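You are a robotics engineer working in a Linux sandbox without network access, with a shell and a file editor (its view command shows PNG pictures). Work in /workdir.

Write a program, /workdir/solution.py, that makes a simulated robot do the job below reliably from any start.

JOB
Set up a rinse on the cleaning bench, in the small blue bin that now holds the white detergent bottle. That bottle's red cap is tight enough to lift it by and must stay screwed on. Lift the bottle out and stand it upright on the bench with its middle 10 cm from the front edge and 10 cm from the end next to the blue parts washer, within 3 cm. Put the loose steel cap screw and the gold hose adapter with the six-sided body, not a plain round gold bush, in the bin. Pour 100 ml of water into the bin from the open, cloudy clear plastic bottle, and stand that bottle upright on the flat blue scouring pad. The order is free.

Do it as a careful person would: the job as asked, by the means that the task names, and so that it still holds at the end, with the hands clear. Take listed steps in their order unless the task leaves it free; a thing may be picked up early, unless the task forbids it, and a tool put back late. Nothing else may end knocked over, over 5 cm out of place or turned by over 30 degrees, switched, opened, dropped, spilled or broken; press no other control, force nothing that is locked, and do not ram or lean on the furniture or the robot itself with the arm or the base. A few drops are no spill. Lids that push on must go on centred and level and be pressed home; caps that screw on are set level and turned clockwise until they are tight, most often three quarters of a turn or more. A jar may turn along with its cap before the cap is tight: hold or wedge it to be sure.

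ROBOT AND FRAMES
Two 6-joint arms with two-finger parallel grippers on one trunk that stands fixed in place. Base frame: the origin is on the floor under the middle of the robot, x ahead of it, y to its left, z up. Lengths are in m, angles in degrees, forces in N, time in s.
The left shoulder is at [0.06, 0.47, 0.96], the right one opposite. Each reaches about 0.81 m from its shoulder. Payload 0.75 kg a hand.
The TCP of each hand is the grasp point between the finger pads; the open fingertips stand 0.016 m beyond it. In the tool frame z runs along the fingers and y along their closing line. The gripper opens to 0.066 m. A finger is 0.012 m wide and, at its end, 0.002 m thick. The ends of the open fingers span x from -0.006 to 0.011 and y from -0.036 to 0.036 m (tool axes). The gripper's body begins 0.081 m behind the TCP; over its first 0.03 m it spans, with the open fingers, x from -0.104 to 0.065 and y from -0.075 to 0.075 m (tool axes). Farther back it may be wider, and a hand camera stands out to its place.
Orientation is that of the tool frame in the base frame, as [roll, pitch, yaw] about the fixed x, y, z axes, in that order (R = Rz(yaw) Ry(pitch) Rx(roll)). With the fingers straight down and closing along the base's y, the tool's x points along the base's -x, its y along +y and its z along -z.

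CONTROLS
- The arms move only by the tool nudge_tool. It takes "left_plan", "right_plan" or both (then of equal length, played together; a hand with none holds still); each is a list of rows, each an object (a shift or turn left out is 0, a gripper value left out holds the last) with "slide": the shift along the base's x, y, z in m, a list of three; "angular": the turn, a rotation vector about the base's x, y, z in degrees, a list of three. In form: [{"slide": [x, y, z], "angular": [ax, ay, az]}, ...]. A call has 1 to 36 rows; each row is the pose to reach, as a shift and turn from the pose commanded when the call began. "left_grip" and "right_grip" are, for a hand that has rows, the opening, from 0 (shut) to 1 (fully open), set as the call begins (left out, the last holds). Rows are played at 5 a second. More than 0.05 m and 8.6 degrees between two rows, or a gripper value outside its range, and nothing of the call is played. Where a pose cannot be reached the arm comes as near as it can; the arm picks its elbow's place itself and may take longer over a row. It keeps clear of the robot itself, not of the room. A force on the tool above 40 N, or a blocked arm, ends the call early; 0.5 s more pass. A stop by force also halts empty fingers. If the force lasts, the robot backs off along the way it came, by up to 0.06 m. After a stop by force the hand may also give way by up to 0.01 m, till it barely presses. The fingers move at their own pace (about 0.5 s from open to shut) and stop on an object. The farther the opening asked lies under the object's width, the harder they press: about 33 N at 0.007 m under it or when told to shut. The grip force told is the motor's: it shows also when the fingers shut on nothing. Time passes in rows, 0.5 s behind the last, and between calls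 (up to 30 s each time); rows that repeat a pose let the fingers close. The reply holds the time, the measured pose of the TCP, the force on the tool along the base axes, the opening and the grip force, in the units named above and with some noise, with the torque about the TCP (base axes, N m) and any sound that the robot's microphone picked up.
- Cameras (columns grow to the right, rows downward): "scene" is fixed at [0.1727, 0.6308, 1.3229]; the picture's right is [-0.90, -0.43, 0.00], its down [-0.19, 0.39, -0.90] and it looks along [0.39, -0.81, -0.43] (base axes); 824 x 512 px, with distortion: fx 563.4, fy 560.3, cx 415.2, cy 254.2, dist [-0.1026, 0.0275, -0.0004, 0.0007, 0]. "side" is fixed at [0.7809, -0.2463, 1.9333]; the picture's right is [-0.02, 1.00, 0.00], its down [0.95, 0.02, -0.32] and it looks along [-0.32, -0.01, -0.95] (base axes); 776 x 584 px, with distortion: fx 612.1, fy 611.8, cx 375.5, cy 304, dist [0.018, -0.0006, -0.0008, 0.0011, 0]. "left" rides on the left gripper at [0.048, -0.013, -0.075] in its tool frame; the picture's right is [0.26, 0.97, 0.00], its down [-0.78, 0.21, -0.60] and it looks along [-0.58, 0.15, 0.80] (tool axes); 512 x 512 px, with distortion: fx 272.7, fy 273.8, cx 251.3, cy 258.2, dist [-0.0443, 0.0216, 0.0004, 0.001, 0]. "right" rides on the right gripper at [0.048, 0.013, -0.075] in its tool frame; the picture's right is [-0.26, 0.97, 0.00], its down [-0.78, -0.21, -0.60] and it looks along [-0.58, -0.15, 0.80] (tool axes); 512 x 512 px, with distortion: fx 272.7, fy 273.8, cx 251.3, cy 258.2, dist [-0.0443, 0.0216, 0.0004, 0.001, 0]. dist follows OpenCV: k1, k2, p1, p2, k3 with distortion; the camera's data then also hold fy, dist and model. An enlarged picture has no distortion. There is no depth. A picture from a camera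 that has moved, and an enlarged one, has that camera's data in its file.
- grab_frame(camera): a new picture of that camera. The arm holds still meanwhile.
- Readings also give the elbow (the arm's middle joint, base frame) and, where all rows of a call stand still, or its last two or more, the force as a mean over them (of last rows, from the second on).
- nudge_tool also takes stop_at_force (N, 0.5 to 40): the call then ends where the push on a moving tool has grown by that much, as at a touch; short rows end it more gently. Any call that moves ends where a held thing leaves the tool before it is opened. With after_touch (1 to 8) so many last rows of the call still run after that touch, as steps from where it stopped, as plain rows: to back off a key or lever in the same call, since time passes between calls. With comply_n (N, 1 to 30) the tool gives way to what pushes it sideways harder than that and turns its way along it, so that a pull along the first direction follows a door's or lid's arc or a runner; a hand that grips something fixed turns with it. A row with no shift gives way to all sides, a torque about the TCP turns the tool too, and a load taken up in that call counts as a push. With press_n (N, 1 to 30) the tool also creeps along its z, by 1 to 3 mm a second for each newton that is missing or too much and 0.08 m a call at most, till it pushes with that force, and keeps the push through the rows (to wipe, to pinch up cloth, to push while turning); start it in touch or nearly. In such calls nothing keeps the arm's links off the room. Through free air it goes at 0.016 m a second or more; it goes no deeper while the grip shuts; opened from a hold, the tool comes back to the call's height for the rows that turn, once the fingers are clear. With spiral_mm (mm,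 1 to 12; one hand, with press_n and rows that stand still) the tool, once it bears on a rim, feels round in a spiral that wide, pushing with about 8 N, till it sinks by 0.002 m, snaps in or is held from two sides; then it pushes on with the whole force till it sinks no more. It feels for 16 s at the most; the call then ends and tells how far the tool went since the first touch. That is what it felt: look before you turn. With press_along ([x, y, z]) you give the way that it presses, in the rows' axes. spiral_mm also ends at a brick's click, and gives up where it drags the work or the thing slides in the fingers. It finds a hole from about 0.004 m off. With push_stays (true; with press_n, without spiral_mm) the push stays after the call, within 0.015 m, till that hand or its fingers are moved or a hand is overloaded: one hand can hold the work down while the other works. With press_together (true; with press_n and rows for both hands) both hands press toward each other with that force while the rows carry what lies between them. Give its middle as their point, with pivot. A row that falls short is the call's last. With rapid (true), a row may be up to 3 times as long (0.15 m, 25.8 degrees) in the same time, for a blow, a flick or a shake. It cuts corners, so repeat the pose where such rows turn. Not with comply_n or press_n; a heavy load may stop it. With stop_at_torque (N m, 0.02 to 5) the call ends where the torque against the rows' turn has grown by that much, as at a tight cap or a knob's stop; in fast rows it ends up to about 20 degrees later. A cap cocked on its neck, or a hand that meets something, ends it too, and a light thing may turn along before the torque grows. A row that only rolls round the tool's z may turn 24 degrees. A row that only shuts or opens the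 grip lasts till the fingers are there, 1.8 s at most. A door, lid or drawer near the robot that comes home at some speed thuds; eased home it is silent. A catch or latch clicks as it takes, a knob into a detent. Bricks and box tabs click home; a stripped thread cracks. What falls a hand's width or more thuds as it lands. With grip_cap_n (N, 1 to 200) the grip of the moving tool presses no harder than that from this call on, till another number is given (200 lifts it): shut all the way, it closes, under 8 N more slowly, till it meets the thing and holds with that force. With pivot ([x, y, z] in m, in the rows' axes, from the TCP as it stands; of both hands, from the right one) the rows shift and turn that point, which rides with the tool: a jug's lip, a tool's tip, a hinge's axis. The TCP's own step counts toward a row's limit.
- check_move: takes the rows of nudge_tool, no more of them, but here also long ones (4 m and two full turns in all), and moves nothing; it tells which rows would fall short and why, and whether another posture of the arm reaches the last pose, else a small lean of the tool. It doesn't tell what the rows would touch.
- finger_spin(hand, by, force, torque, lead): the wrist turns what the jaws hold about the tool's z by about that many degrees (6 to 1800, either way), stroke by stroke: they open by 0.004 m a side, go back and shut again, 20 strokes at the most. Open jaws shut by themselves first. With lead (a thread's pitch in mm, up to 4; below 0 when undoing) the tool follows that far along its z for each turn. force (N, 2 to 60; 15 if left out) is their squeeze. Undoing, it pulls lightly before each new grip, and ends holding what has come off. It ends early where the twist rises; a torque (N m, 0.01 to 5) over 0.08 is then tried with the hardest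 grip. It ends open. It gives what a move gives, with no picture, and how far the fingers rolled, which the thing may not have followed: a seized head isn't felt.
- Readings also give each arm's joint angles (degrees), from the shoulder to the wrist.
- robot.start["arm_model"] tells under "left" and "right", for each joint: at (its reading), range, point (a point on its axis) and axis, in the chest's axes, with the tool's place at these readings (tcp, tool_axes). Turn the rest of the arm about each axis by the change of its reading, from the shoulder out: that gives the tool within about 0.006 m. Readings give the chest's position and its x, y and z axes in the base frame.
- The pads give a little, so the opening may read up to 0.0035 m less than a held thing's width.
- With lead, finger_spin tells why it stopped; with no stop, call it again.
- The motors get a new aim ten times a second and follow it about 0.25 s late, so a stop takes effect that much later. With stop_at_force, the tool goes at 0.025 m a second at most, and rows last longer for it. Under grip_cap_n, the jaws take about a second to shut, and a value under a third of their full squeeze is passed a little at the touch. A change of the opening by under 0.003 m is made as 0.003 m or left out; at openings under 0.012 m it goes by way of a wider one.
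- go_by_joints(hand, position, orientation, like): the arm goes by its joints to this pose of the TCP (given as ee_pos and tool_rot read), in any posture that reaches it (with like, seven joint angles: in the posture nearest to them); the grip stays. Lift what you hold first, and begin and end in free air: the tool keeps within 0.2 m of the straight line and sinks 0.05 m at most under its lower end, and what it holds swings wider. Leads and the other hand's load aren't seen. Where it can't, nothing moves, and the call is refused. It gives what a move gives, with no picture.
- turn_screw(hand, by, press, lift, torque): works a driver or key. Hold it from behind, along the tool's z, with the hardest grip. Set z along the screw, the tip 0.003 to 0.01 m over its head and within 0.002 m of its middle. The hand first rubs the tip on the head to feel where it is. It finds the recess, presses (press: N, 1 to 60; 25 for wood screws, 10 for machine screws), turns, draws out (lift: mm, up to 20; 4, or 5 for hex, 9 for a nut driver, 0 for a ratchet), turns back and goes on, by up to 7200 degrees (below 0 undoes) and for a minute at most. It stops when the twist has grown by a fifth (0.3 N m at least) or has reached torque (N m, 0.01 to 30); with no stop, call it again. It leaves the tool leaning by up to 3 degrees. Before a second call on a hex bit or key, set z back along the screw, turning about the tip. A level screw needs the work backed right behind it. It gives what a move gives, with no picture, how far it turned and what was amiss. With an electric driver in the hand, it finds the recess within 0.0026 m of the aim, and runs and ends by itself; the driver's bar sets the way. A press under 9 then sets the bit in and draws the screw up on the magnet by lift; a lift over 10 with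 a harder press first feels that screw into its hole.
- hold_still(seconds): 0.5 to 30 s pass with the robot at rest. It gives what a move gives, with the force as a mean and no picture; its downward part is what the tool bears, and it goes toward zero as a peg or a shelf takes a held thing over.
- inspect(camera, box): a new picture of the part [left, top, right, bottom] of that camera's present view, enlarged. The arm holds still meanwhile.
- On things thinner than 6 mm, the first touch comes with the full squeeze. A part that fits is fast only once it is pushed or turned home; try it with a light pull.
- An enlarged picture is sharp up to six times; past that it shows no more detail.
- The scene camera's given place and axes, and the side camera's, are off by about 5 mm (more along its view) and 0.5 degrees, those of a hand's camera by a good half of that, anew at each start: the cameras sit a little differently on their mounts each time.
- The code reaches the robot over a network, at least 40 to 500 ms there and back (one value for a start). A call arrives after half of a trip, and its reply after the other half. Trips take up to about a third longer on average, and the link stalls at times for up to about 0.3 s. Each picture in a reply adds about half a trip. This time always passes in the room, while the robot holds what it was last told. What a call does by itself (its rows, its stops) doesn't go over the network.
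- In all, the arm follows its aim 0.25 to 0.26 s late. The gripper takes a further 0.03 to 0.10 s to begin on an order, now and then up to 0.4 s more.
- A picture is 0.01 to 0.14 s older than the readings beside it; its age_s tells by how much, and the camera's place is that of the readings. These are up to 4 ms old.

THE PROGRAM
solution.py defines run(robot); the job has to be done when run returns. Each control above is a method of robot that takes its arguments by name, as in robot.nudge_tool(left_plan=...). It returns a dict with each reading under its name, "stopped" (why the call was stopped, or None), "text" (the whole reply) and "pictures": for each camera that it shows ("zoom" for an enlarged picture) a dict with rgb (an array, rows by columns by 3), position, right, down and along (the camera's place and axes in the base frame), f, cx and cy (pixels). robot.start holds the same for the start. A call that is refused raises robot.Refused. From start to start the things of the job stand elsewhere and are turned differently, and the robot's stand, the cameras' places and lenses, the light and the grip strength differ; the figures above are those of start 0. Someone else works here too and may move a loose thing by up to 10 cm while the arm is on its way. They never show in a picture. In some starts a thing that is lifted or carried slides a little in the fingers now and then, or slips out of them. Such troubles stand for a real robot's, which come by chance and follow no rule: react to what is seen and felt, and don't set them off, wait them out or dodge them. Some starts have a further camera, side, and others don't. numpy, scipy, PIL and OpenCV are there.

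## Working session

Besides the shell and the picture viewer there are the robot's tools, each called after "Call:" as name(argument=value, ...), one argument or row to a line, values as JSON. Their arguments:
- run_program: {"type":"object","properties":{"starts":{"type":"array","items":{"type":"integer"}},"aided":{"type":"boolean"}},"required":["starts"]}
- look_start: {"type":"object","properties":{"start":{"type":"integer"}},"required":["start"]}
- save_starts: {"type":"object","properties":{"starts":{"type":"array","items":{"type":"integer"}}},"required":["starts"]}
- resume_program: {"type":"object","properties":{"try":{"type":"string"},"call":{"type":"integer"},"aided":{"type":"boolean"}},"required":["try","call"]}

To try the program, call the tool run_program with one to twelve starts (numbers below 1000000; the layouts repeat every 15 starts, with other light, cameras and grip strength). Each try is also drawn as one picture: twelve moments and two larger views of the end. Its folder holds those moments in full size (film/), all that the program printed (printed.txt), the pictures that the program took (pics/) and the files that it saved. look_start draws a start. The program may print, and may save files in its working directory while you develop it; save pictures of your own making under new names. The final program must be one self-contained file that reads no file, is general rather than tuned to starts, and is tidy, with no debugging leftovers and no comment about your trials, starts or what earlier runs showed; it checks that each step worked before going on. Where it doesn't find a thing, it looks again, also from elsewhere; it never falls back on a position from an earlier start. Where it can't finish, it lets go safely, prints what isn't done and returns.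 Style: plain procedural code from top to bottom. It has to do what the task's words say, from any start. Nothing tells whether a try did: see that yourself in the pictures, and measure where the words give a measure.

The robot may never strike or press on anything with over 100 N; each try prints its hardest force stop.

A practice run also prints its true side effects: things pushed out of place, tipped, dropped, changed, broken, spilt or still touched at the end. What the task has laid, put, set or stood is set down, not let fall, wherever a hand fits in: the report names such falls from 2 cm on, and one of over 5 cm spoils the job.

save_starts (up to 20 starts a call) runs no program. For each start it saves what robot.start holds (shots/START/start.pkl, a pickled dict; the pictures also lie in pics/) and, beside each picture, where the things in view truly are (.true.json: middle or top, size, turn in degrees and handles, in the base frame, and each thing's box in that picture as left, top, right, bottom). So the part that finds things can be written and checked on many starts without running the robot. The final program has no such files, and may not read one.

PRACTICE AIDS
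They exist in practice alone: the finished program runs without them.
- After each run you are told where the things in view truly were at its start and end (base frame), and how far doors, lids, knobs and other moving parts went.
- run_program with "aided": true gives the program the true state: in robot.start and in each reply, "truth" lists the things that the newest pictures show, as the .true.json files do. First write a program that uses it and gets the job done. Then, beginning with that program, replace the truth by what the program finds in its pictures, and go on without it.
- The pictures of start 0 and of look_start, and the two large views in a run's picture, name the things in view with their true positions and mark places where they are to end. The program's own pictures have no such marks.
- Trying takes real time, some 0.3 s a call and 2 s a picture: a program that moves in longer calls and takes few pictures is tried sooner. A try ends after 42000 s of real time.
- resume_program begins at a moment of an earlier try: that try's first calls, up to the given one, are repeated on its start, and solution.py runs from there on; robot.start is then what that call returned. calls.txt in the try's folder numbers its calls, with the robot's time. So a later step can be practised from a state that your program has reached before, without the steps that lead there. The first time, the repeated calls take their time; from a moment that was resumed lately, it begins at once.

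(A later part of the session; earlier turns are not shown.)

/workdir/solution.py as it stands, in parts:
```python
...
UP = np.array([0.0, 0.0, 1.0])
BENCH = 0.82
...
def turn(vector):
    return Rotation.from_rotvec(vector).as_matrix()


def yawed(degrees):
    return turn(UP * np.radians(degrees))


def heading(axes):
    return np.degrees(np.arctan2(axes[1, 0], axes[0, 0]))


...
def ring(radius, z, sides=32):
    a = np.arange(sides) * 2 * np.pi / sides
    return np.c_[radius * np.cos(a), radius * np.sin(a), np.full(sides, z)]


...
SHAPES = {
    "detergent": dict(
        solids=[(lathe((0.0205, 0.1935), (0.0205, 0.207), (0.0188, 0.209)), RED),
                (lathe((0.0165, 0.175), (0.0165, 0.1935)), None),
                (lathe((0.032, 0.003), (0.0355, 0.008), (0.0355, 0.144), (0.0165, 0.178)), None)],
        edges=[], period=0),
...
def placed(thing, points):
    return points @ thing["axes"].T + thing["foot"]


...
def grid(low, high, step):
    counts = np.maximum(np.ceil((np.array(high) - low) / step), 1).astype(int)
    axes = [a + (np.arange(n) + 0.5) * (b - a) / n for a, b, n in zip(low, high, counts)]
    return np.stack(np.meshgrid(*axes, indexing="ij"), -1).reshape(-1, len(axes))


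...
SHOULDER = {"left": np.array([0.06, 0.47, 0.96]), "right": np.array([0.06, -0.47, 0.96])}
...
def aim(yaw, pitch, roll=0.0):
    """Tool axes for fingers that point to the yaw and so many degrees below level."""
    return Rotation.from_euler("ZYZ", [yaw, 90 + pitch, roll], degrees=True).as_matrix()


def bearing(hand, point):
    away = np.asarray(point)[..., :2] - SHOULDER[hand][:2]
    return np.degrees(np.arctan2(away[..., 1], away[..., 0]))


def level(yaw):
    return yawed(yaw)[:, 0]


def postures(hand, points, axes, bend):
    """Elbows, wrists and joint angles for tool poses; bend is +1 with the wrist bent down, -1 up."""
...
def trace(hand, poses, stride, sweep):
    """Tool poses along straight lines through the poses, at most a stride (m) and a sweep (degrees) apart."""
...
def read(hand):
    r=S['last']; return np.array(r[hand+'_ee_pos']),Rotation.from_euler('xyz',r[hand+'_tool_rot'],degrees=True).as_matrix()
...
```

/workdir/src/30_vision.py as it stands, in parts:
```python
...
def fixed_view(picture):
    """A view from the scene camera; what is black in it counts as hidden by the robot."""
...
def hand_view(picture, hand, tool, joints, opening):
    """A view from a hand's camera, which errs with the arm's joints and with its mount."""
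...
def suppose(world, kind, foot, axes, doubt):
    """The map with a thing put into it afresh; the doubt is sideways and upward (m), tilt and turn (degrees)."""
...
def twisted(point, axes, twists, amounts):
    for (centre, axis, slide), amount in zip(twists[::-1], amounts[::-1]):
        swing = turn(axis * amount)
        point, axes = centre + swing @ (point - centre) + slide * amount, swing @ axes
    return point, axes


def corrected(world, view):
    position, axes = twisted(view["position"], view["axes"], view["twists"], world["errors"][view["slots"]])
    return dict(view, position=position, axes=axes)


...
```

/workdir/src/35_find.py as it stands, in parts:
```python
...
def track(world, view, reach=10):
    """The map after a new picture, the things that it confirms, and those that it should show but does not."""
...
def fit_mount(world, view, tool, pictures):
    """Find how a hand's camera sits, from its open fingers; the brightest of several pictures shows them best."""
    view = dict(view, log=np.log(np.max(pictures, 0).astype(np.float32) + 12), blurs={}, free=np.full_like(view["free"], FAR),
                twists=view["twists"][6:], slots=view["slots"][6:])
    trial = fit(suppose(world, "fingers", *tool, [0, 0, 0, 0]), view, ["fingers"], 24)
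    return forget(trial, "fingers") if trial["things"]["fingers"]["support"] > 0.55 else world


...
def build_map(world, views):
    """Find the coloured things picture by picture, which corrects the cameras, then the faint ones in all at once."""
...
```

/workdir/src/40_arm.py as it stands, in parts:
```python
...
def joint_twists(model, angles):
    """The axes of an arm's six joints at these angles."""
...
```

```bash
cd /workdir; cat > src/45_room.py <<'E'


# ------------------------------------------------------------------ room for the arms

def block(low, high, origin, axes=np.eye(3), rounding=0.0):
    """An upright obstacle: middle, turn, half sizes and the radius of its upright edges."""
    low, high = np.array(low, float), np.array(high, float)
    return np.r_[origin + axes @ (low + high) / 2, np.radians(heading(axes)), (high - low) / 2, rounding]


def post(origin, radius, bottom, top):
    return block([0, 0, bottom], [0, 0, top], origin, rounding=radius)


def blocks(thing):
    """The obstacles that a thing makes; with the bench come the bath and its bowl, the oven and the washer."""
    foot, axes = thing["foot"], thing["axes"]
    if thing["kind"] == "bench":
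        return [block([0.05, -0.76, 0], [0.34, -0.45, 0.118], foot, axes), post(placed(thing, np.array([0.207, -0.6, 0])), 0.118, 0, 0.182),
                block([0.15, -1.3, 0], [0.65, -0.85, 0.43], foot, axes), block([-0.03, 0.13, -0.5], [0.8, 0.9, 0.14], foot, axes)]
    if thing["kind"] == "bin":
        return [block(np.multiply(low, [side, side, 1]), np.multiply(high, [side, side, 1]), foot, axes) for side in (1, -1)
                for low, high in (([0.07, -0.0625, 0], [0.085, 0.0625, 0.06]), ([-0.085, 0.048, 0], [0.085, 0.0625, 0.06]))]
    posts = {"detergent": [(0.036, 0.155), (0.023, 0.209)], "water bottle": [(0.04, 0.122), (0.029, 0.142)],
             "adapter": [(0.015, 0.038)], "screw": [(0.018, 0.018)], "pad": []}[thing["kind"]]
    return [post(foot, radius, 0, top) for radius, top in posts]


def hand_balls(hand, opening):
    """The hand as balls in the tool frame (x, y, z, radius); the ten that make the fingers come first."""
    fingers = [[0.004 + 0.06 * back, side * (opening / 2 + 0.001 + 0.15 * back), 0.012 - back, 0.005 + 0.17 * back]
               for side in (1, -1) for back in (0.0, 0.012, 0.028, 0.048, 0.07)]
    rail = [[x, y, -0.097, 0.02] for x in (-0.016, 0.016) for y in (-0.057, -0.028, 0.0, 0.028, 0.057)]
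    mounts = [[0.048, 0.013 if hand == "right" else -0.013, -0.082, 0.021], [-0.08, 0, -0.105, 0.034], [-0.05, 0, -0.135, 0.025]]
    return np.array(fingers + rail + mounts + [[0, 0, z, 0.043] for z in (-0.13, -0.165, -0.2)])


def load_balls(kind):
    """A held thing as balls in its own frame."""
    if kind in ("adapter", "screw"):
        return np.array([[0, 0, 0.012, 0.018]])
    radius = SHAPES[kind]["radius"]
    sole = np.c_[ring(radius - 0.012, 0.012, 8), np.full(8, 0.012)]
    return np.vstack([sole, [[0, 0, z, radius] for z in np.linspace(0.04, 0.135 if kind == "detergent" else 0.1, 4)]])


def arm_balls(job, hand, points, axes, opening):
    """Middles and radii of the balls that make the hand, the forearm and, last, the load, for each tool pose."""
    elbows, wrists, _ = postures(hand, points, axes, job["bend"][hand])
    local = hand_balls(hand, opening)
    middles = [points[:, None] + local[:, :3] @ axes.transpose(0, 2, 1),
               wrists[:, None] + np.linspace(0.2, 1, 5)[:, None] * (elbows - wrists)[:, None]]
    radii = [local[:, 3], np.full(5, 0.04)]
    if hand in job["held"]:
        load = job["held"][hand]
        local = load_balls(load["kind"])
        middles.append(points[:, None] + placed(load, local[:, :3]) @ axes.transpose(0, 2, 1))
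        radii.append(local[:, 3])
    return np.concatenate(middles, 1), np.concatenate(radii)


def obstacles(job, hand, ignore):
    ignore = list(ignore) + [load["kind"] for load in job["held"].values()]
    found = [item for kind, thing in job["map"]["things"].items() if kind not in ignore for item in blocks(thing)]
    other = "left" if hand == "right" else "right"
    point, axes = tool(job, other)
    middles, radii = arm_balls(job, other, point[None], axes[None], job["opening"][other])
    return np.array(found + [post(middle, radius + 0.01, -radius, radius) for middle, radius in zip(middles[0], radii)])


def margins(job, hand, points, axes, ignore=(), opening=None):
    """For each tool pose, the room (m) to the nearest obstacle or to the arm's own limits."""
    middles, radii = arm_balls(job, hand, points, axes, opening or job["opening"][hand])
    room = (middles[:, 10:26, 2] - radii[10:26]).min(1) - BENCH
    for x, y, z, yaw, half_x, half_y, half_z, rounding in obstacles(job, hand, ignore):
        local = np.abs((middles - [x, y, z]) @ turn(UP * yaw)) - np.abs([half_x, half_y, half_z])
        aside = np.hypot(np.maximum(local[..., 0], 0), np.maximum(local[..., 1], 0)) + np.minimum(local[..., :2].max(-1), 0) - rounding
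        gap = np.hypot(np.maximum(aside, 0), np.maximum(local[..., 2], 0)) + np.minimum(np.maximum(aside, local[..., 2]), 0)
        room = np.minimum(room, (gap - radii).min(1))
    _, wrists, joints = postures(hand, points, axes, job["bend"][hand])
    bend = np.abs(joints[:, 5])
    limits = np.min([bend - 8, (116 if job["bend"][hand] > 0 else 102) - bend, 170 - np.abs(joints[:, [4, 6]]).max(1),
                     68 - joints[:, 1], 170 - joints[:, 3]], 0)
    return np.min([room, 0.003 * limits, 1.5 * (0.602 - np.linalg.norm(wrists - SHOULDER[hand], axis=1))], 0)


def rate_paths(job, hand, paths, ignore=(), opening=None):
    """For each list of tool poses, the least room along it and a cost that grows with tightness and length."""
    traced = [trace(hand, path, 0.02, 8) if len(path) > 1 else (path[0][0][None], path[0][1][None]) for path in paths]
    room = margins(job, hand, np.vstack([points for points, _ in traced]), np.vstack([axes for _, axes in traced]), ignore, opening)
    parts = np.split(room, np.cumsum([len(points) for points, _ in traced])[:-1])
    return np.array([part.min() for part in parts]), np.array([(0.1 + np.maximum(1 - part / 0.035, 0) ** 2 * 4).sum() for part in parts])


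def route(job, hand, start, goal, ignore=()):
    """Tool poses that lead to the goal with the most room, and the least room on that way."""
    points, axes = trace(hand, [start, goal], FAR, 2)
    paths = [[start, goal]]
    for height in max(start[0][2], goal[0][2]) + np.array([0.0, 0.04, 0.08, 0.13, 0.19]):
        over_start, over_goal = [(np.r_[point[:2], height], turned) for point, turned in (start, goal)]
        paths += [[start, over_start, over_goal, goal], [start, over_start, goal], [start, over_goal, goal]]
        for shift in grid([-0.2, -0.2], [0.2, 0.2], 0.08):
            via = np.r_[(start[0] + goal[0])[:2] / 2 + shift, height]
            middle = len(points) // 2
            paths.append([start, (via, yawed(bearing(hand, via) - bearing(hand, points[middle])) @ axes[middle]), goal])
    room, cost = rate_paths(job, hand, paths, ignore)
    best = np.argmin(cost - 1000 * np.minimum(room, 0.008))
    return paths[best][1:], room[best]
E
cat > src/50_move.py <<'E'


# ------------------------------------------------------------------ moving

def reading(job, hand):
    return np.array(job["readings"][hand + "_ee_pos"]), Rotation.from_euler("xyz", job["readings"][hand + "_tool_rot"], degrees=True).as_matrix()


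def arm_twists(job, hand, angles=None):
    return joint_twists(job["robot"].start["arm_model"][hand], job["readings"][hand + "_joint angles"] if angles is None else angles)


def tool(job, hand):
    """Where the tool truly is: its reading, corrected by the joint errors in the map."""
    return twisted(*reading(job, hand), arm_twists(job, hand), job["map"]["errors"][SLOTS[hand + " arm"]])


def as_read(job, hand, pose):
    """What the tool reads when it is truly at the pose."""
    angles = postures(hand, pose[0][None], pose[1][None], job["bend"][hand])[2][0]
    return twisted(*pose, arm_twists(job, hand, angles), -job["map"]["errors"][SLOTS[hand + " arm"]])


def polar(hand, azimuth, reach, height, pitch):
    return np.r_[(SHOULDER[hand] + reach * level(azimuth))[:2], height], aim(azimuth, pitch)


def shifted(pose, shift):
    return pose[0] + shift, pose[1]


def note_reply(job, reply):
    """Keep the readings, and carry the held things along in the map."""
    job["readings"] = reply
    for hand, load in job["held"].items():
        point, axes = tool(job, hand)
        job["map"] = suppose(job["map"], load["kind"], point + axes @ load["foot"], axes @ load["axes"], [0.004, 0.004, 2, 2])


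def send(job, hand, waypoints, pace=1.0, **options):
    """Lead the hand's command through the waypoints. Returns why it stopped early, or None."""
    points, axes = trace(hand, [job["command"][hand]] + waypoints, 0.03 * pace, 6 * pace)
    for first in range(1, len(points), 36):
        start, start_axes = job["command"][hand]
        poses = list(zip(points[first:first + 36], axes[first:first + 36]))
        rows = [dict(slide=(point - start).tolist(), angular=Rotation.from_matrix(turned @ start_axes.T).as_rotvec(degrees=True).tolist())
                for point, turned in poses]
        note_reply(job, job["robot"].nudge_tool(**{hand + "_plan": rows}, **options))
        stopped = job["readings"]["stopped"]
        if not stopped and np.linalg.norm(reading(job, hand)[0] - poses[-1][0]) > 0.05:
            stopped = "fell short"
        job["command"][hand] = reading(job, hand) if stopped else poses[-1]
        if stopped:
            return stopped
    return None


def move(job, hand, poses, pace=1.0, **options):
    """Move through true poses."""
    return send(job, hand, [as_read(job, hand, pose) for pose in poses], pace, **options)


def nudge(job, hand, pose, pace=0.5, **options):
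    """Move by the difference to a true pose, so that the arm keeps the lead that its friction needs."""
    (point, axes), (command, command_axes) = tool(job, hand), job["command"][hand]
    return send(job, hand, [(command + pose[0] - point, pose[1] @ axes.T @ command_axes)], pace, **options)


def settle(job, hand, pose, tolerance=0.002):
    """Nudge until the tool is at the pose. Returns whether it got there."""
    for _ in range(7):
        point, axes = tool(job, hand)
        if np.linalg.norm(point - pose[0]) < tolerance and Rotation.from_matrix(axes @ pose[1].T).magnitude() < 12 * tolerance:
            return True
        if nudge(job, hand, pose):
            return False
    return np.linalg.norm(tool(job, hand)[0] - pose[0]) < 2 * tolerance


def travel(job, hand, goal, pace=1.0, ignore=()):
    """Go to a pose round the obstacles. Returns why it stopped early, or None."""
    start = tool(job, hand)
    poses, room = route(job, hand, start, goal, ignore)
    if room < min(margins(job, hand, start[0][None], start[1][None], ignore)[0], 0) - 0.004:
        raise RuntimeError(f"the {hand} hand finds no free way")
    return move(job, hand, poses, pace)


def flip_wrist(job, hand, pose, bend):
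    """Go to a pose in free air by the joints, ending with the wrist bent down (+1) or up (-1)."""
    job["bend"][hand] = bend
    point, axes = job["command"][hand] = as_read(job, hand, pose)
    like = postures(hand, point[None], axes[None], bend)[2][0]
    note_reply(job, job["robot"].go_by_joints(hand=hand, position=point.tolist(), like=like.tolist(),
                                              orientation=Rotation.from_matrix(axes).as_euler("xyz", degrees=True).tolist()))


def set_fingers(job, hand, opening):
    """Open or shut the fingers where they are. Returns the opening that they come to."""
    rows = [dict(slide=[0, 0, 0], angular=[0, 0, 0])] * 3
    note_reply(job, job["robot"].nudge_tool(**{hand + "_plan": rows, hand + "_grip": opening / OPEN}))
    if job["readings"]["stopped"]:
        job["command"][hand] = reading(job, hand)
    job["opening"][hand] = job["readings"][hand + "_width"]
    return job["opening"][hand]


# ------------------------------------------------------------------ looking

REST = {"left": (-75, 0.27, 1.17, 70), "right": (25, 0.27, 1.17, 70)}
SURVEY = {"right": [(45, 0.36, 1.17, 65), (55, 0.45, 1.12, 70), (45, 0.45, 1.11, 80)],
          "left": [(-45, 0.32, 1.17, 60), (-48, 0.28, 1.12, 85), (-45, 0.42, 1.12, 55)]}


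def photograph(job, camera, box=None):
    reply = job["robot"].grab_frame(camera=camera) if box is None else job["robot"].inspect(camera=camera, box=box)
    picture = reply["pictures"][camera if box is None else "zoom"]
    if camera == "scene":
        return fixed_view(picture)
    return hand_view(picture, camera, reading(job, camera), arm_twists(job, camera), job["opening"][camera])


def look(job, camera, box=None):
    """Take a picture and bring the map up to date. Returns the things that it confirms."""
    job["view"] = photograph(job, camera, box)
    job["map"], confirmed, missed = track(job["map"], job["view"])
    for hand, load in job["held"].items():
        point, axes = tool(job, hand)
        thing = job["map"]["things"][load["kind"]]
        if load["kind"] in confirmed:
            load.update(foot=(thing["foot"] - point) @ axes, axes=axes.T @ thing["axes"])
    return confirmed


def survey(job):
    """Raise both hands, photograph the bench from several sides and build the map."""
    start, views = job["robot"].start, []
    for hand in ("left", "right"):
        azimuth = bearing(hand, tool(job, hand)[0])
        move(job, hand, [polar(hand, step, *REST[hand][1:]) for step in np.linspace(azimuth, REST[hand][0], 4)])
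    for hand in ("right", "left"):
        for place in SURVEY[hand]:
            move(job, hand, [polar(hand, *place)])
            views.append(photograph(job, hand))
        move(job, hand, [polar(hand, *REST[hand])])
        first = reading(dict(readings=start), hand)
        view = hand_view(start["pictures"][hand], hand, first, arm_twists(job, hand), OPEN)
        job["map"] = fit_mount(job["map"], view, first, [seen["rgb"] for seen in views[-3:]] + [view["rgb"]])
    job["map"] = build_map(job["map"], views)
    job["map"] = track(job["map"], photograph(job, "scene"), 16)[0]
E
cat > dev/hook.py <<'E'


# ---- development hook (not part of the final program)
import pickle, time, os, traceback
np.set_printoptions(precision=4, suppress=True, linewidth=200)
DEV = dict(calls=[], job=None, marks=[])
_LOG = open('dev.txt', 'w')
def dbg(*a): print(len(DEV['calls']), *a, file=_LOG, flush=True)
def _rv(R): return Rotation.from_matrix(R).as_rotvec(degrees=True)
def _pack(x):
    if isinstance(x, dict): return {k: (('png', cv2.imencode('.png', v)[1]) if k == 'rgb' else _pack(v)) for k, v in x.items()}
    return x
def _unpack(x):
    if isinstance(x, dict): return {k: (cv2.imdecode(v[1], 1) if k == 'rgb' else _unpack(v)) for k, v in x.items()}
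    return x
class Proxy:
    def __init__(s, robot, replay=None, upto=0):
        s.r, s.rep, s.upto = robot, replay, upto; s.start = _unpack(replay['start']) if replay else robot.start
        s.Refused = robot.Refused if robot else KeyError
    def __getattr__(s, name):
        def call(**kw):
            n = len(DEV['calls'])
            if n < s.upto:
                c = s.rep['calls'][n]
                if c[0] != name: raise SystemExit(f'replay differs at {n}: {c[0]} vs {name}')
                r = _unpack(c[2])
            elif s.r is None: raise SystemExit('end of replay')
            else: r = getattr(s.r, name)(**kw)
            DEV['calls'].append((name, kw, _pack(r)))
            if name not in ('grab_frame', 'inspect'):
                h = kw.get('hand') or ('left' if 'left_plan' in kw else 'right')
                extra = [l for l in r['text'].split('\n') if l.strip() and not l.startswith(('left', 'right', 'chest', 'clock'))]
                dbg(' ', h[0], name[:5], len(kw.get(h + '_plan', [])), {k: v for k, v in kw.items() if k.startswith('stop') or 'grip' in k} or '', 't%.0f' % r['clock'], np.round(r[h + '_ee_pos'], 4), 'q', np.round(r[h + '_joint angles']).astype(int)[[0, 1, 3, 4, 5, 6]], 'F', np.round(r[h + '_ft_force']), 'w', r[h + '_width'], r[h + '_finger_force'], r['stopped'] or '', ' '.join(extra)[:260])
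            return r
        return call
def _wrap(name, fmt):
    f = globals()[name]
    def g(*a, **k):
        t = time.process_time(); r = f(*a, **k); m = fmt(r, *a, **k)
        if m: dbg(name, m, '[%.1fs]' % (time.process_time() - t))
        return r
    globals()[name] = g
def _things(w, kinds=None): return ' '.join('%s(%.0f,%.0f,%.0f|%.0f|t%.0f)' % (k[:3], *(t['foot'] * 1000 - [0, 0, 820]), heading(t['axes']), np.degrees(np.arccos(np.clip(t['axes'][2, 2], -1, 1)))) for k, t in w['things'].items() if kinds is None or k in kinds)
def _track(r, world, view, *a):
    c = corrected(r[0], view); DEV['marks'].append((len(DEV['calls']), {k: c[k] for k in ('position', 'axes')}, r[0]['things'], r[1], r[2]))
    return '%s %s sup %s strain %.0f%s' % (view['camera'], _things(r[0], r[1]), [int(100 * r[0]['things'][k]['support']) for k in r[1]], r[0]['strain'], ' MISSED ' + str(r[2]) if r[2] else '')
_wrap('track', _track)
_wrap('search', lambda r, w, v, k, lo, hi: '%s views %d score %.2f %s' % (k, len(v), r[1], _things(r[0], [k])))
_wrap('route', lambda r, job, h, s, g, *a: '%s room %.3f via %s' % (h, r[1], [p.round(2).tolist() for p, _ in r[0]]))
_wrap('settle', lambda r, job, h, p, *a: '%s err %s %s' % (r, ((tool(job, h)[0] - p[0]) * 1000).round(1), _rv(tool(job, h)[1] @ p[1].T).round(1)))
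_wrap('fit_mount', lambda r, w, v, *a: '%s %s' % (v['camera'], (r['errors'][SLOTS[v['camera'] + ' camera']] * 1000).round(1)))
for _n, _f in globals().get('DEV_WRAPS', {}).items(): _wrap(_n, _f)
_run = run
def run(robot, replay=None, upto=0):
    if robot is not None and os.path.exists('/workdir/dev/resume.txt'):
        a = open('/workdir/dev/resume.txt').read().split(); replay = pickle.load(open(f'/workdir/runs/{a[0]}/calls.pkl', 'rb')); upto = int(a[1])
    p = Proxy(robot, replay, upto)
    try: _run(p)
    except Exception:
        dbg(traceback.format_exc()); print(traceback.format_exc()[-900:])
    finally:
        if robot is not None: pickle.dump(dict(start=_pack(p.start), calls=DEV['calls'], marks=DEV['marks']), open('calls.pkl', 'wb'))
E
cat > dev/build.sh <<'E'
#!/bin/bash
# build.sh [extra files]: development build with the logging hook
cd /workdir; cat src/[0-9]*.py "$@" dev/hook.py > solution.py; python -m py_compile solution.py && wc -l solution.py; rm -rf __pycache__
E
chmod +x dev/build.sh; head -5 runs/006_start3/calls.txt
```

```text
1 2.6 s nudge_tool
2 5.0 s nudge_tool
3 7.0 s nudge_tool
4 8.7 s nudge_tool
5 8.8 s grab_frame
```

```bash
cd /workdir; ls; ls src dev runs 2>/dev/null | head -80; wc -l src/*.py dev/hook.py dev/common.py; cat src/10_head.py src/20_shapes.py
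```

```text
dev
old
pics
runs
shots
solution.py
src
start0
dev:
build.sh
common.py
crop.py
exp1.py
exp2.py
explib.py
h_006_start3.png
h_007_start1.png
h_007_start11.png
h_007_start18.png
h_007_start41.png
h_007_start7.png
handfit.pkl
hook.py
lib0.py
m1.png
m2.png
meas.py
mont.py
obs.pkl
shapefit.py
show.py
summ.py
t_crop.py
t_fing.py
t_fing2.py
t_fing3.py
t_hand0.py
t_hand1.py
t_hand2.py
t_lay.py
t_map.py
t_model.py
t_obst.py
t_sag.py
t_scene.py
t_screw.py
t_screw2.py
t_search.py
t_shape.py
t_shape2.py
vis0.py

runs:
002_start0
005_start0
006_start3
007_start1
007_start11
007_start18
007_start41
007_start7

src:
10_head.py
20_shapes.py
30_vision.py
35_find.py
40_arm.py
45_room.py
50_move.py
   10 src/10_head.py
   80 src/20_shapes.py
  321 src/30_vision.py
  104 src/35_find.py
   65 src/40_arm.py
  108 src/45_room.py
  150 src/50_move.py
   62 dev/hook.py
   45 dev/common.py
  945 total
import itertools

import cv2
import numpy as np
from scipy.spatial.transform import Rotation

UP = np.array([0.0, 0.0, 1.0])
BENCH, SLAB = 0.82, 0.03
OPEN = 0.066
FAR = 20.0


# ------------------------------------------------------------------ shapes

def turn(vector):
    return Rotation.from_rotvec(vector).as_matrix()


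def yawed(degrees):
    return turn(UP * np.radians(degrees))


def heading(axes):
    return np.degrees(np.arctan2(axes[1, 0], axes[0, 0]))


def unit(vector):
    return vector / (np.linalg.norm(vector, axis=-1, keepdims=True) + 1e-12)


def ring(radius, z, sides=32):
    a = np.arange(sides) * 2 * np.pi / sides
    return np.c_[radius * np.cos(a), radius * np.sin(a), np.full(sides, z)]


def lathe(*profile, sides=32):
    return np.vstack([ring(radius, z, sides) for radius, z in profile])


def lying(points, height):
    return points[:, [2, 0, 1]] + UP * height


def oblong(length, width, corner, *heights):
    a = (np.arange(24) + 0.5) * np.pi / 12
    x = np.sign(np.cos(a)) * (length / 2 - corner) + corner * np.cos(a)
    y = np.sign(np.sin(a)) * (width / 2 - corner) + corner * np.sin(a)
    return np.vstack([np.c_[x, y, np.full(24, z)] for z in heights])


def finger(side, opening, back):
    """One finger in the tool frame, from its tip to so far behind the tip."""
    return np.array([[x, side * (opening / 2 + y), 0.0163 - depth] for depth in (0.0, back)
                     for x in (-0.0013 - 0.11 * depth, 0.0088 + 0.245 * depth) for y in (-0.0005, 0.001 + 0.3 * depth)])


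# A tint weighs the colour channels so that the inside of an outline exceeds the outside.
RED, BLUE, GOLD = (1.0, -0.5, -0.5), (-1.0, 0.0, 1.0), (1.0, 0.0, -1.0)
BLACK, BRIGHT = (-0.3, -0.3, -0.3), (1.5, 1.5, 1.5)

# Each thing, from the middle of its foot: convex solids with their tints, further visible
# rings, the turn in degrees after which it looks the same (0 for round things), and the radius
# that it covers on the bench at the least.
SHAPES = {
    "detergent": dict(
        solids=[(lathe((0.0205, 0.1935), (0.0205, 0.207), (0.0188, 0.209)), RED),
                (lathe((0.0168, 0.177), (0.0168, 0.1935)), None),
                (lathe((0.032, 0.003), (0.036, 0.008), (0.036, 0.139), (0.0168, 0.177)), None)],
        rings=[], period=0, radius=0.036),
    "water bottle": dict(
        solids=[(lathe((0.036, 0.0), (0.04, 0.007), (0.04, 0.1085), (0.0277, 0.131)), None),
                (lathe((0.0277, 0.131), (0.0277, 0.142)), None)],
        rings=[ring(0.0272, 0.142)], period=0, radius=0.04),
    "bin": dict(
        solids=[(np.vstack([oblong(0.17, 0.125, 0.013, 0.046, 0.0575), oblong(0.1665, 0.1215, 0.013, 0.06)]), BLUE),
                (np.vstack([oblong(0.152, 0.107, 0.012, 0.046), oblong(0.133, 0.088, 0.012, 0.0)]), BLUE)],
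        rings=[], period=180, radius=0.05),
    "pad": dict(solids=[(oblong(0.15, 0.1, 0.006, 0.001, 0.008), BLUE)], rings=[], period=180, radius=0.045),
    "adapter": dict(
        solids=[(lathe((0.0155, 0.0), (0.0155, 0.0103), sides=6), GOLD),
                (lathe((0.0098, 0.0103), (0.0098, 0.0295), (0.0062, 0.0375), sides=16), GOLD)],
        rings=[], period=60, radius=0.013),
    "screw": dict(
        solids=[(lying(lathe((0.0088, -0.023), (0.0088, -0.011), sides=16), 0.009), BRIGHT),
                (lying(lathe((0.0058, -0.011), (0.0055, 0.022), sides=16), 0.008), BRIGHT)],
        rings=[], period=360, radius=0.008),
    "bench": dict(solids=[], rings=[], period=0),
    "fingers": dict(solids=[(finger(side, OPEN, 0.03), BLACK) for side in (1, -1)], rings=[], period=0),
}
TOGETHER = [{"bin", "detergent"}, {"pad", "water bottle"}]
```

```bash
cd /workdir; cat src/30_vision.py
```

```text
# ------------------------------------------------------------------ pictures

def view_of(picture):
    """A picture with its camera's data, ready for measuring."""
    return dict(rgb=picture["rgb"], log=np.log(picture["rgb"].astype(np.float32) + 12), blurs={},
                position=np.array(picture["position"], float),
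                axes=np.c_[picture["right"], picture["down"], picture["along"]],
                focal=np.array([picture["f"], picture.get("fy", picture["f"])]),
                centre=np.array([picture["cx"], picture["cy"]]),
                dist=picture.get("dist", np.zeros(5)),
                size=np.array(picture["rgb"].shape[1::-1]))


def fixed_view(picture):
    """A view from the scene camera; what is black in it counts as hidden by the robot."""
    view = view_of(picture)
    smooth = cv2.blur(view["rgb"], (3, 3)).astype(np.float32)
    high, low = smooth.max(2), smooth.min(2)
    black = (high < 0.42 * np.percentile(high, 80)) & (high - low < 0.3 * high + 6)
    black = cv2.morphologyEx(black.astype(np.uint8), cv2.MORPH_OPEN, np.ones((5, 5), np.uint8))
    return dict(view, camera="scene", free=FAR * (1 - cv2.dilate(black, np.ones((9, 9), np.uint8)).astype(np.float32)),
                twists=loose(view["position"], view["axes"]), slots=SLOTS["scene"])


def hand_view(picture, hand, tool, joints, opening):
    """A view from a hand's camera, which errs with the arm's joints and with its mount."""
    view = view_of(picture)
    free = np.full(view["rgb"].shape[:2], FAR, np.float32)
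    for side in (1, -1):
        paint(view, free, finger(side, opening, 0.06) @ tool[1].T + tool[0], 0.0, 0.036)
    return dict(view, camera=hand, free=free, twists=np.vstack([joints, loose(view["position"], tool[1])]),
                slots=np.r_[SLOTS[hand + " arm"], SLOTS[hand + " camera"]])


def paint(view, image, points, value, margin):
    """Fill the convex outline of the points, grown by the margin (radians)."""
    hull = cv2.convexHull(np.clip(project(view, points), -9000, 9000).astype(np.int32))
    cv2.fillConvexPoly(image, hull, value)
    cv2.polylines(image, [hull], True, value, int(2 * margin * view["focal"][0]) + 1)


def distance(view, thing):
    return float(np.linalg.norm((thing["foot"] - view["position"])[:2]))


def furnished(view, things):
    """The view, knowing how far each pixel is free of these things."""
    free = np.full_like(view["free"], FAR)
    for thing in sorted(things, key=lambda thing: -distance(view, thing)):
        for hull in hulls(view, thing):
            if ((hull - view["position"]) @ view["axes"][:, 2] > 0).any():
                paint(view, free, hull, FAR / 2 if thing["kind"] == "pad" else distance(view, thing), 0.008)
    return dict(view, free=np.minimum(free, view["free"]))


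def project(view, points):
    local = (points - view["position"]) @ view["axes"]
    xy = np.clip(local[..., :2] / np.maximum(local[..., 2:], 1e-3), -3, 3)
    x, y = xy[..., 0], xy[..., 1]
    k1, k2, p1, p2 = view["dist"][:4]
    r = x * x + y * y
    scale = 1 + k1 * r + k2 * r * r
    bent = np.stack([x * scale + 2 * p1 * x * y + p2 * (r + 2 * x * x),
                     y * scale + p1 * (r + 2 * y * y) + 2 * p2 * x * y], -1)
    return view["centre"] + view["focal"] * bent


def sample(image, pixels):
    flat = pixels.astype(np.float32).reshape(-1, pixels.shape[-2], 2)
    values = cv2.remap(image, flat, None, cv2.INTER_LINEAR, borderMode=cv2.BORDER_REPLICATE)
    return values.reshape(pixels.shape[:-1] + image.shape[2:])


def blurred(view, sigma):
    if sigma not in view["blurs"]:
        view["blurs"][sigma] = cv2.GaussianBlur(view["log"], (0, 0), sigma)
    return view["blurs"][sigma]


def visible(view, thing, pixels):
    """At which pixels nothing hides the thing; whatever is flat needs the bare bench."""
    need = {"screw": FAR - 1, "bench": FAR - 1, "pad": FAR / 4}.get(thing["kind"], distance(view, thing) + 0.02)
    return (sample(view["free"], pixels) > need) & (pixels > 3).all(-1) & (pixels < view["size"] - 4).all(-1)


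def placed(thing, points):
    return points @ thing["axes"].T + thing["foot"]


def hulls(view, thing):
    """For each solid of a thing, the corners of its silhouette, in space."""
    result = []
    for points, _ in SHAPES[thing["kind"]]["solids"]:
        points = placed(thing, points)
        rays = unit(points - view["position"])
        ahead = unit(rays.mean(0))
        right = unit(np.cross([0.3, 0.5, 0.8], ahead))
        flat = rays @ np.c_[right, np.cross(ahead, right)] / np.maximum(rays @ ahead, 0.02)[:, None]
        result.append(points[cv2.convexHull((1000 * flat).astype(np.float32), returnPoints=False)[:, 0]])
    return result


def within(view, hull, points, margin):
    """Which points appear inside a silhouette that is grown by the margin (pixels)."""
    rays = hull - view["position"]
    outward = unit(np.cross(np.roll(rays, -1, 0), rays))
    return (unit(points - view["position"]) @ outward.T).max(-1) < margin / view["focal"][0]


def contours(view, thing):
    """The lines in space at which a thing may show an edge, with their tints."""
    if thing["kind"] == "bench":
        eye = (view["position"] - thing["foot"]) @ thing["axes"]
        run = np.linspace(0.01, 0.5, 25)[:, None]
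        return [(placed(thing, run * [0, -1, 0] - UP * SLAB * (eye[0] < 0)), None),
                (placed(thing, run * [1, 0, 0] - UP * SLAB * (eye[1] > 0)), None)]
    shape = SHAPES[thing["kind"]]
    loops = [(hull, tint) for hull, (_, tint) in zip(hulls(view, thing), shape["solids"])]
    loops += [(placed(thing, points), None) for points in shape["rings"]]
    return [(np.vstack([points, points[:1]]), tint) for points, tint in loops]


def outline(view, thing, piece):
    """The edges that a thing shows, cut into short pieces: five points each, their normals, and the tints."""
    lines = contours(view, thing)
    own = [points[:-1] for points, _ in lines[:len(SHAPES[thing["kind"]]["solids"])]]
    pieces = []
    for index, (points, tint) in enumerate(lines):
        pixels = np.clip(project(view, points), -view["size"], 2 * view["size"])
        run = np.r_[0, np.cumsum(np.linalg.norm(np.diff(pixels, axis=0), axis=1) + 1e-6)]
        count = int(np.clip(run[-1] / piece, 6, 160))
        at = (np.arange(count * 5) + 0.5) * run[-1] / (count * 5)
        side = np.searchsorted(run, at) - 1
        along = points[side + 1] - points[side]
        spots = points[side] + ((at - run[side]) / (run[side + 1] - run[side]))[:, None] * along
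        tangent = unit(project(view, spots + 1e-4 * unit(along)) - project(view, spots))
        normals = np.c_[tangent[:, 1], -tangent[:, 0]].reshape(count, 5, 2)
        spots = spots.reshape(count, 5, 3)
        keep = np.ones(count, bool)
        if thing["kind"] == "fingers":
            keep &= (spots[:, 2] - thing["foot"]) @ thing["axes"][:, 2] > -0.005
        for other, hull in enumerate(own):
            if index < len(own) and other != index and (tint is None or lines[other][1] is not None):
                keep &= ~within(view, hull, spots[:, 2], 0.3)
        pieces.append((spots[keep], normals[keep], np.tile(tint or (0.0, 0.0, 0.0), (keep.sum(), 1))))
    return [np.concatenate(part) for part in zip(*pieces)]


def strength(step, tints):
    """How clearly colour steps across an outline (inside less outside) mark an edge; 1 is just visible."""
    tinted = np.maximum((step * tints).sum(-1), 0) / 0.06
    plain = np.sqrt((step * step).sum(-1)) / 0.02
    return np.where(tints.any(-1), tinted, plain)


def span(view, thing):
    """The side, in pixels, of a square as large as the thing appears."""
    pixels = project(view, np.vstack([points for points, _ in contours(view, thing)]))
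    pixels = np.clip(pixels, -view["size"], 2 * view["size"]).astype(np.float32)
    return np.sqrt(cv2.contourArea(cv2.convexHull(pixels))) + 1


def blur_for(view, thing):
    return float(2 ** np.clip(np.round(np.log2(span(view, thing) / 40)), 0, 1 if thing["kind"] == "bench" else 3))


def rate(view, thing, shifts, sigma):
    """The evidence for the thing, shifted by each of the shifts: up to 1, and 0 where it is hidden."""
    points, normals, tints = outline(view, thing, np.clip(span(view, thing) / 7, 3.0, 25.0))
    pixels, normals = project(view, points[:, 2] + shifts[:, None]), normals[:, 2]
    seen = visible(view, thing, pixels)
    if thing["kind"] == "screw":
        return np.where(seen, shadow_line(view, thing, pixels, normals), 0).mean(1)
    image, normal, tangent = blurred(view, sigma), normals * sigma, normals[:, ::-1] * [-sigma, sigma]
    across = strength(sample(image, pixels - normal) - sample(image, pixels + normal), tints)
    along = sample(image, pixels - tangent) - sample(image, pixels + tangent)
    along = np.maximum(strength(along, tints), strength(-along, tints))
    weight = np.where(tints.any(1), 3.0, 1.0)
    return np.where(seen, across ** 2 / (across ** 2 + 6 * along ** 2 + 1.5) - 0.25, 0) @ weight / weight.sum() / 0.75


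def shadow_line(view, thing, pixels, normals):
    """Steel is as grey as the bench: it shows by a dark line round it, with even grey on both sides."""
    millimetre = view["focal"][0] / np.linalg.norm(thing["foot"] - view["position"]) / 1000
    image = blurred(view, float(2 ** np.clip(np.round(np.log2(1.2 * millimetre)), 0, 3)))
    inside, line, outside = [sample(image, pixels + normals * millimetre * offset) for offset in (-5, 0.5, 12)]
    depth = np.minimum(inside.mean(-1), outside.mean(-1)) - line.mean(-1)
    grey = np.median(outside, 1, keepdims=True)
    tinge = inside - grey - (inside - grey).mean(-1, keepdims=True)
    return np.clip(depth / (0.04 + np.abs(outside - grey).mean(-1) + 0.5 * np.abs(tinge).sum(-1)), -0.5, 1)


def nearest_edges(view, pixels, normals, tints, reach):
    """For each piece of an outline, how far outward its edge lies and how clear that edge is."""
    offsets = np.arange(-reach - 2, reach + 3)
    values = sample(blurred(view, 0.8 if reach < 8 else 1.6), pixels[:, :, None] + offsets[:, None] * normals[:, :, None]).mean(1)
    profile = strength(values[:, :-2] - values[:, 2:], tints[:, None])
    before, peak, after = profile[:, :-2], profile[:, 1:-1], profile[:, 2:]
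    offsets = offsets[2:-2]
    clear = peak ** 2 / (peak ** 2 + 0.6) * ((peak >= before) & (peak > after))
    best = (clear * np.sqrt(peak) * np.exp(-(offsets / reach) ** 2)).argmax(1)[:, None]
    before, peak, after, clear = [np.take_along_axis(a, best, 1)[:, 0] for a in (before, peak, after, clear)]
    return offsets[best[:, 0]] + np.clip(0.5 * (before - after) / (before - 2 * peak + after - 1e-9), -0.5, 0.5), clear


# ------------------------------------------------------------------ the map
#
# The map is one Kalman filter over the errors of both arms' joints, the cameras' mounts and the
# poses of the things, six numbers each. A twist is a point, an axis to turn about and a slide.

DOUBTS = {"left arm": np.radians([1.0, 1.0, 1.2, 2.5, 2.0, 3.0]), "right arm": np.radians([1.0, 1.0, 1.2, 2.5, 2.0, 3.0]),
          "left camera": np.r_[[0.002] * 3, np.radians([0.3] * 3)], "right camera": np.r_[[0.002] * 3, np.radians([0.3] * 3)],
          "scene": np.r_[0.005, 0.005, 0.01, np.radians([0.5] * 3)]}
SLOTS = {name: np.arange(6) + 6 * index for index, name in enumerate(list(DOUBTS) + list(SHAPES))}


def empty_map():
    doubts = np.concatenate(list(DOUBTS.values()) + [np.zeros(6 * len(SHAPES))])
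    return dict(errors=np.zeros(len(doubts)), spread=np.diag(doubts ** 2), things={})


def suppose(world, kind, foot, axes, doubt):
    """The map with a thing put into it afresh; the doubt is sideways and upward (m), tilt and turn (degrees)."""
    spread, slots = world["spread"].copy(), SLOTS[kind]
    spread[slots] = spread[:, slots] = 0
    spread[slots, slots] = np.r_[doubt[0], doubt[0], doubt[1], np.radians([doubt[2], doubt[2], doubt[3]])] ** 2
    thing = dict(kind=kind, foot=np.array(foot, float), axes=axes, support=0.0, seen=0.0)
    return dict(world, spread=spread, things={**world["things"], kind: thing})


def forget(world, kind):
    return dict(world, things={name: thing for name, thing in world["things"].items() if name != kind})


def others(world, kind):
    return [thing for name, thing in world["things"].items() if name != kind and kind != "fingers"]


def loose(point, axes):
    """The twists of a body that may slide along these axes and turn about them."""
    return np.array([[point, 0 * axis, axis] for axis in axes.T] + [[point, axis, 0 * axis] for axis in axes.T])


def twisted(point, axes, twists, amounts):
    for (centre, axis, slide), amount in zip(twists[::-1], amounts[::-1]):
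        swing = turn(axis * amount)
        point, axes = centre + swing @ (point - centre) + slide * amount, swing @ axes
    return point, axes


def corrected(world, view):
    position, axes = twisted(view["position"], view["axes"], view["twists"], world["errors"][view["slots"]])
    return dict(view, position=position, axes=axes)


def motion(view, thing, points):
    """How points of a thing move against the camera with each number of the map."""
    result = np.zeros((len(points), 3, 6 * len(SLOTS)))
    for sign, slots, twists in ((-1, view["slots"], view["twists"]), (1, SLOTS[thing["kind"]], loose(thing["foot"], np.eye(3)))):
        result[:, :, slots] = sign * (np.cross(twists[:, 1], points[:, None] - twists[:, 0]) + twists[:, 2]).transpose(0, 2, 1)
    return result


def advanced(world, change):
    things = {kind: dict(thing, foot=thing["foot"] + change[SLOTS[kind][:3]], axes=turn(change[SLOTS[kind][3:]]) @ thing["axes"])
              for kind, thing in world["things"].items()}
    return dict(world, errors=world["errors"] + change, things=things)


def fit(world, view, kinds, reach, start=None):
    """The map after pulling these things onto the edges that lie within reach (pixels) in the view.

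    start is a first guess of the change. A thing's "seen" becomes the share of its outline that is
    in the open, its "support" the share of that which lies on an edge.
    """
    values, vectors = np.linalg.eigh(world["spread"])
    root = (vectors * np.sqrt(np.maximum(values, 0)))[:, values > 1e-12]
    state = np.zeros(root.shape[1]) if start is None else np.linalg.lstsq(root, start, rcond=None)[0]
    reaches = [reach] + [r for r in (24, 12, 6) if r < reach] + [4, 3, 3]
    for stage, reach in enumerate(reaches, 1):
        result = advanced(world, root @ state)
        now = corrected(result, view)
        if stage in (1, len(reaches) - 2):
            scenes = {kind: furnished(now, others(result, kind)) for kind in kinds}
        rows, misses, weights = [np.zeros((0, len(state)))], [np.zeros(0)], [np.zeros(0)]
        for kind in kinds:
            thing = result["things"][kind]
            thing.update(seen=0.0, support=0.0)
            points, normals, tints = outline(now, thing, np.clip(span(now, thing) / 12, 4, 14))
            pixels = project(now, points)
            seen = visible(scenes[kind], thing, pixels).all(1)
            if seen.sum() < 4:
                continue
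            points, normals, tints, pixels = points[seen], normals[seen], tints[seen], pixels[seen]
            miss, clear = nearest_edges(now, pixels, normals, tints, int(reach))
            thing.update(seen=seen.mean(), support=float(np.mean(clear * np.exp(-(miss / 1.6) ** 2))))
            slope = np.stack([((project(now, points[:, 2] + 1e-4 * axis) - pixels[:, 2]) * normals[:, 2]).sum(1) / 1e-4
                              for axis in np.eye(3)], 1)
            rows.append(np.einsum("na,nas->ns", slope, motion(now, thing, points[:, 2])) @ root)
            misses.append(miss)
            weights.append(clear)
        rows, misses, weights = np.vstack(rows), np.concatenate(misses), np.concatenate(weights)
        step = np.zeros(len(state))
        for scale in np.maximum(reach / np.array([1, 2, 3, 4, 4]), 1.2):
            weight = weights / (1 + ((rows @ step - misses) / scale) ** 2) ** 2 / max(1.0, reach / 4) ** 2
            firmness = rows.T @ (rows * weight[:, None]) + np.eye(len(state))
            step = np.linalg.solve(firmness, rows.T @ (weight * misses) - state)
        if stage == len(reaches):
            return dict(result, spread=root @ np.linalg.solve(firmness, root.T), strain=float(state @ state))
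        state = state + step


def next_view(world, view):
    """The map as it holds for a new picture: the joints have a little play, and no thing is known quite exactly."""
    play = np.zeros(len(world["errors"]))
    play[SLOTS.get(view["camera"] + " arm", [])] = np.radians(0.12)
    for kind in world["things"]:
        play[SLOTS[kind][:2]] = 0.0003
    return dict(world, spread=world["spread"] + np.diag(play ** 2))
```

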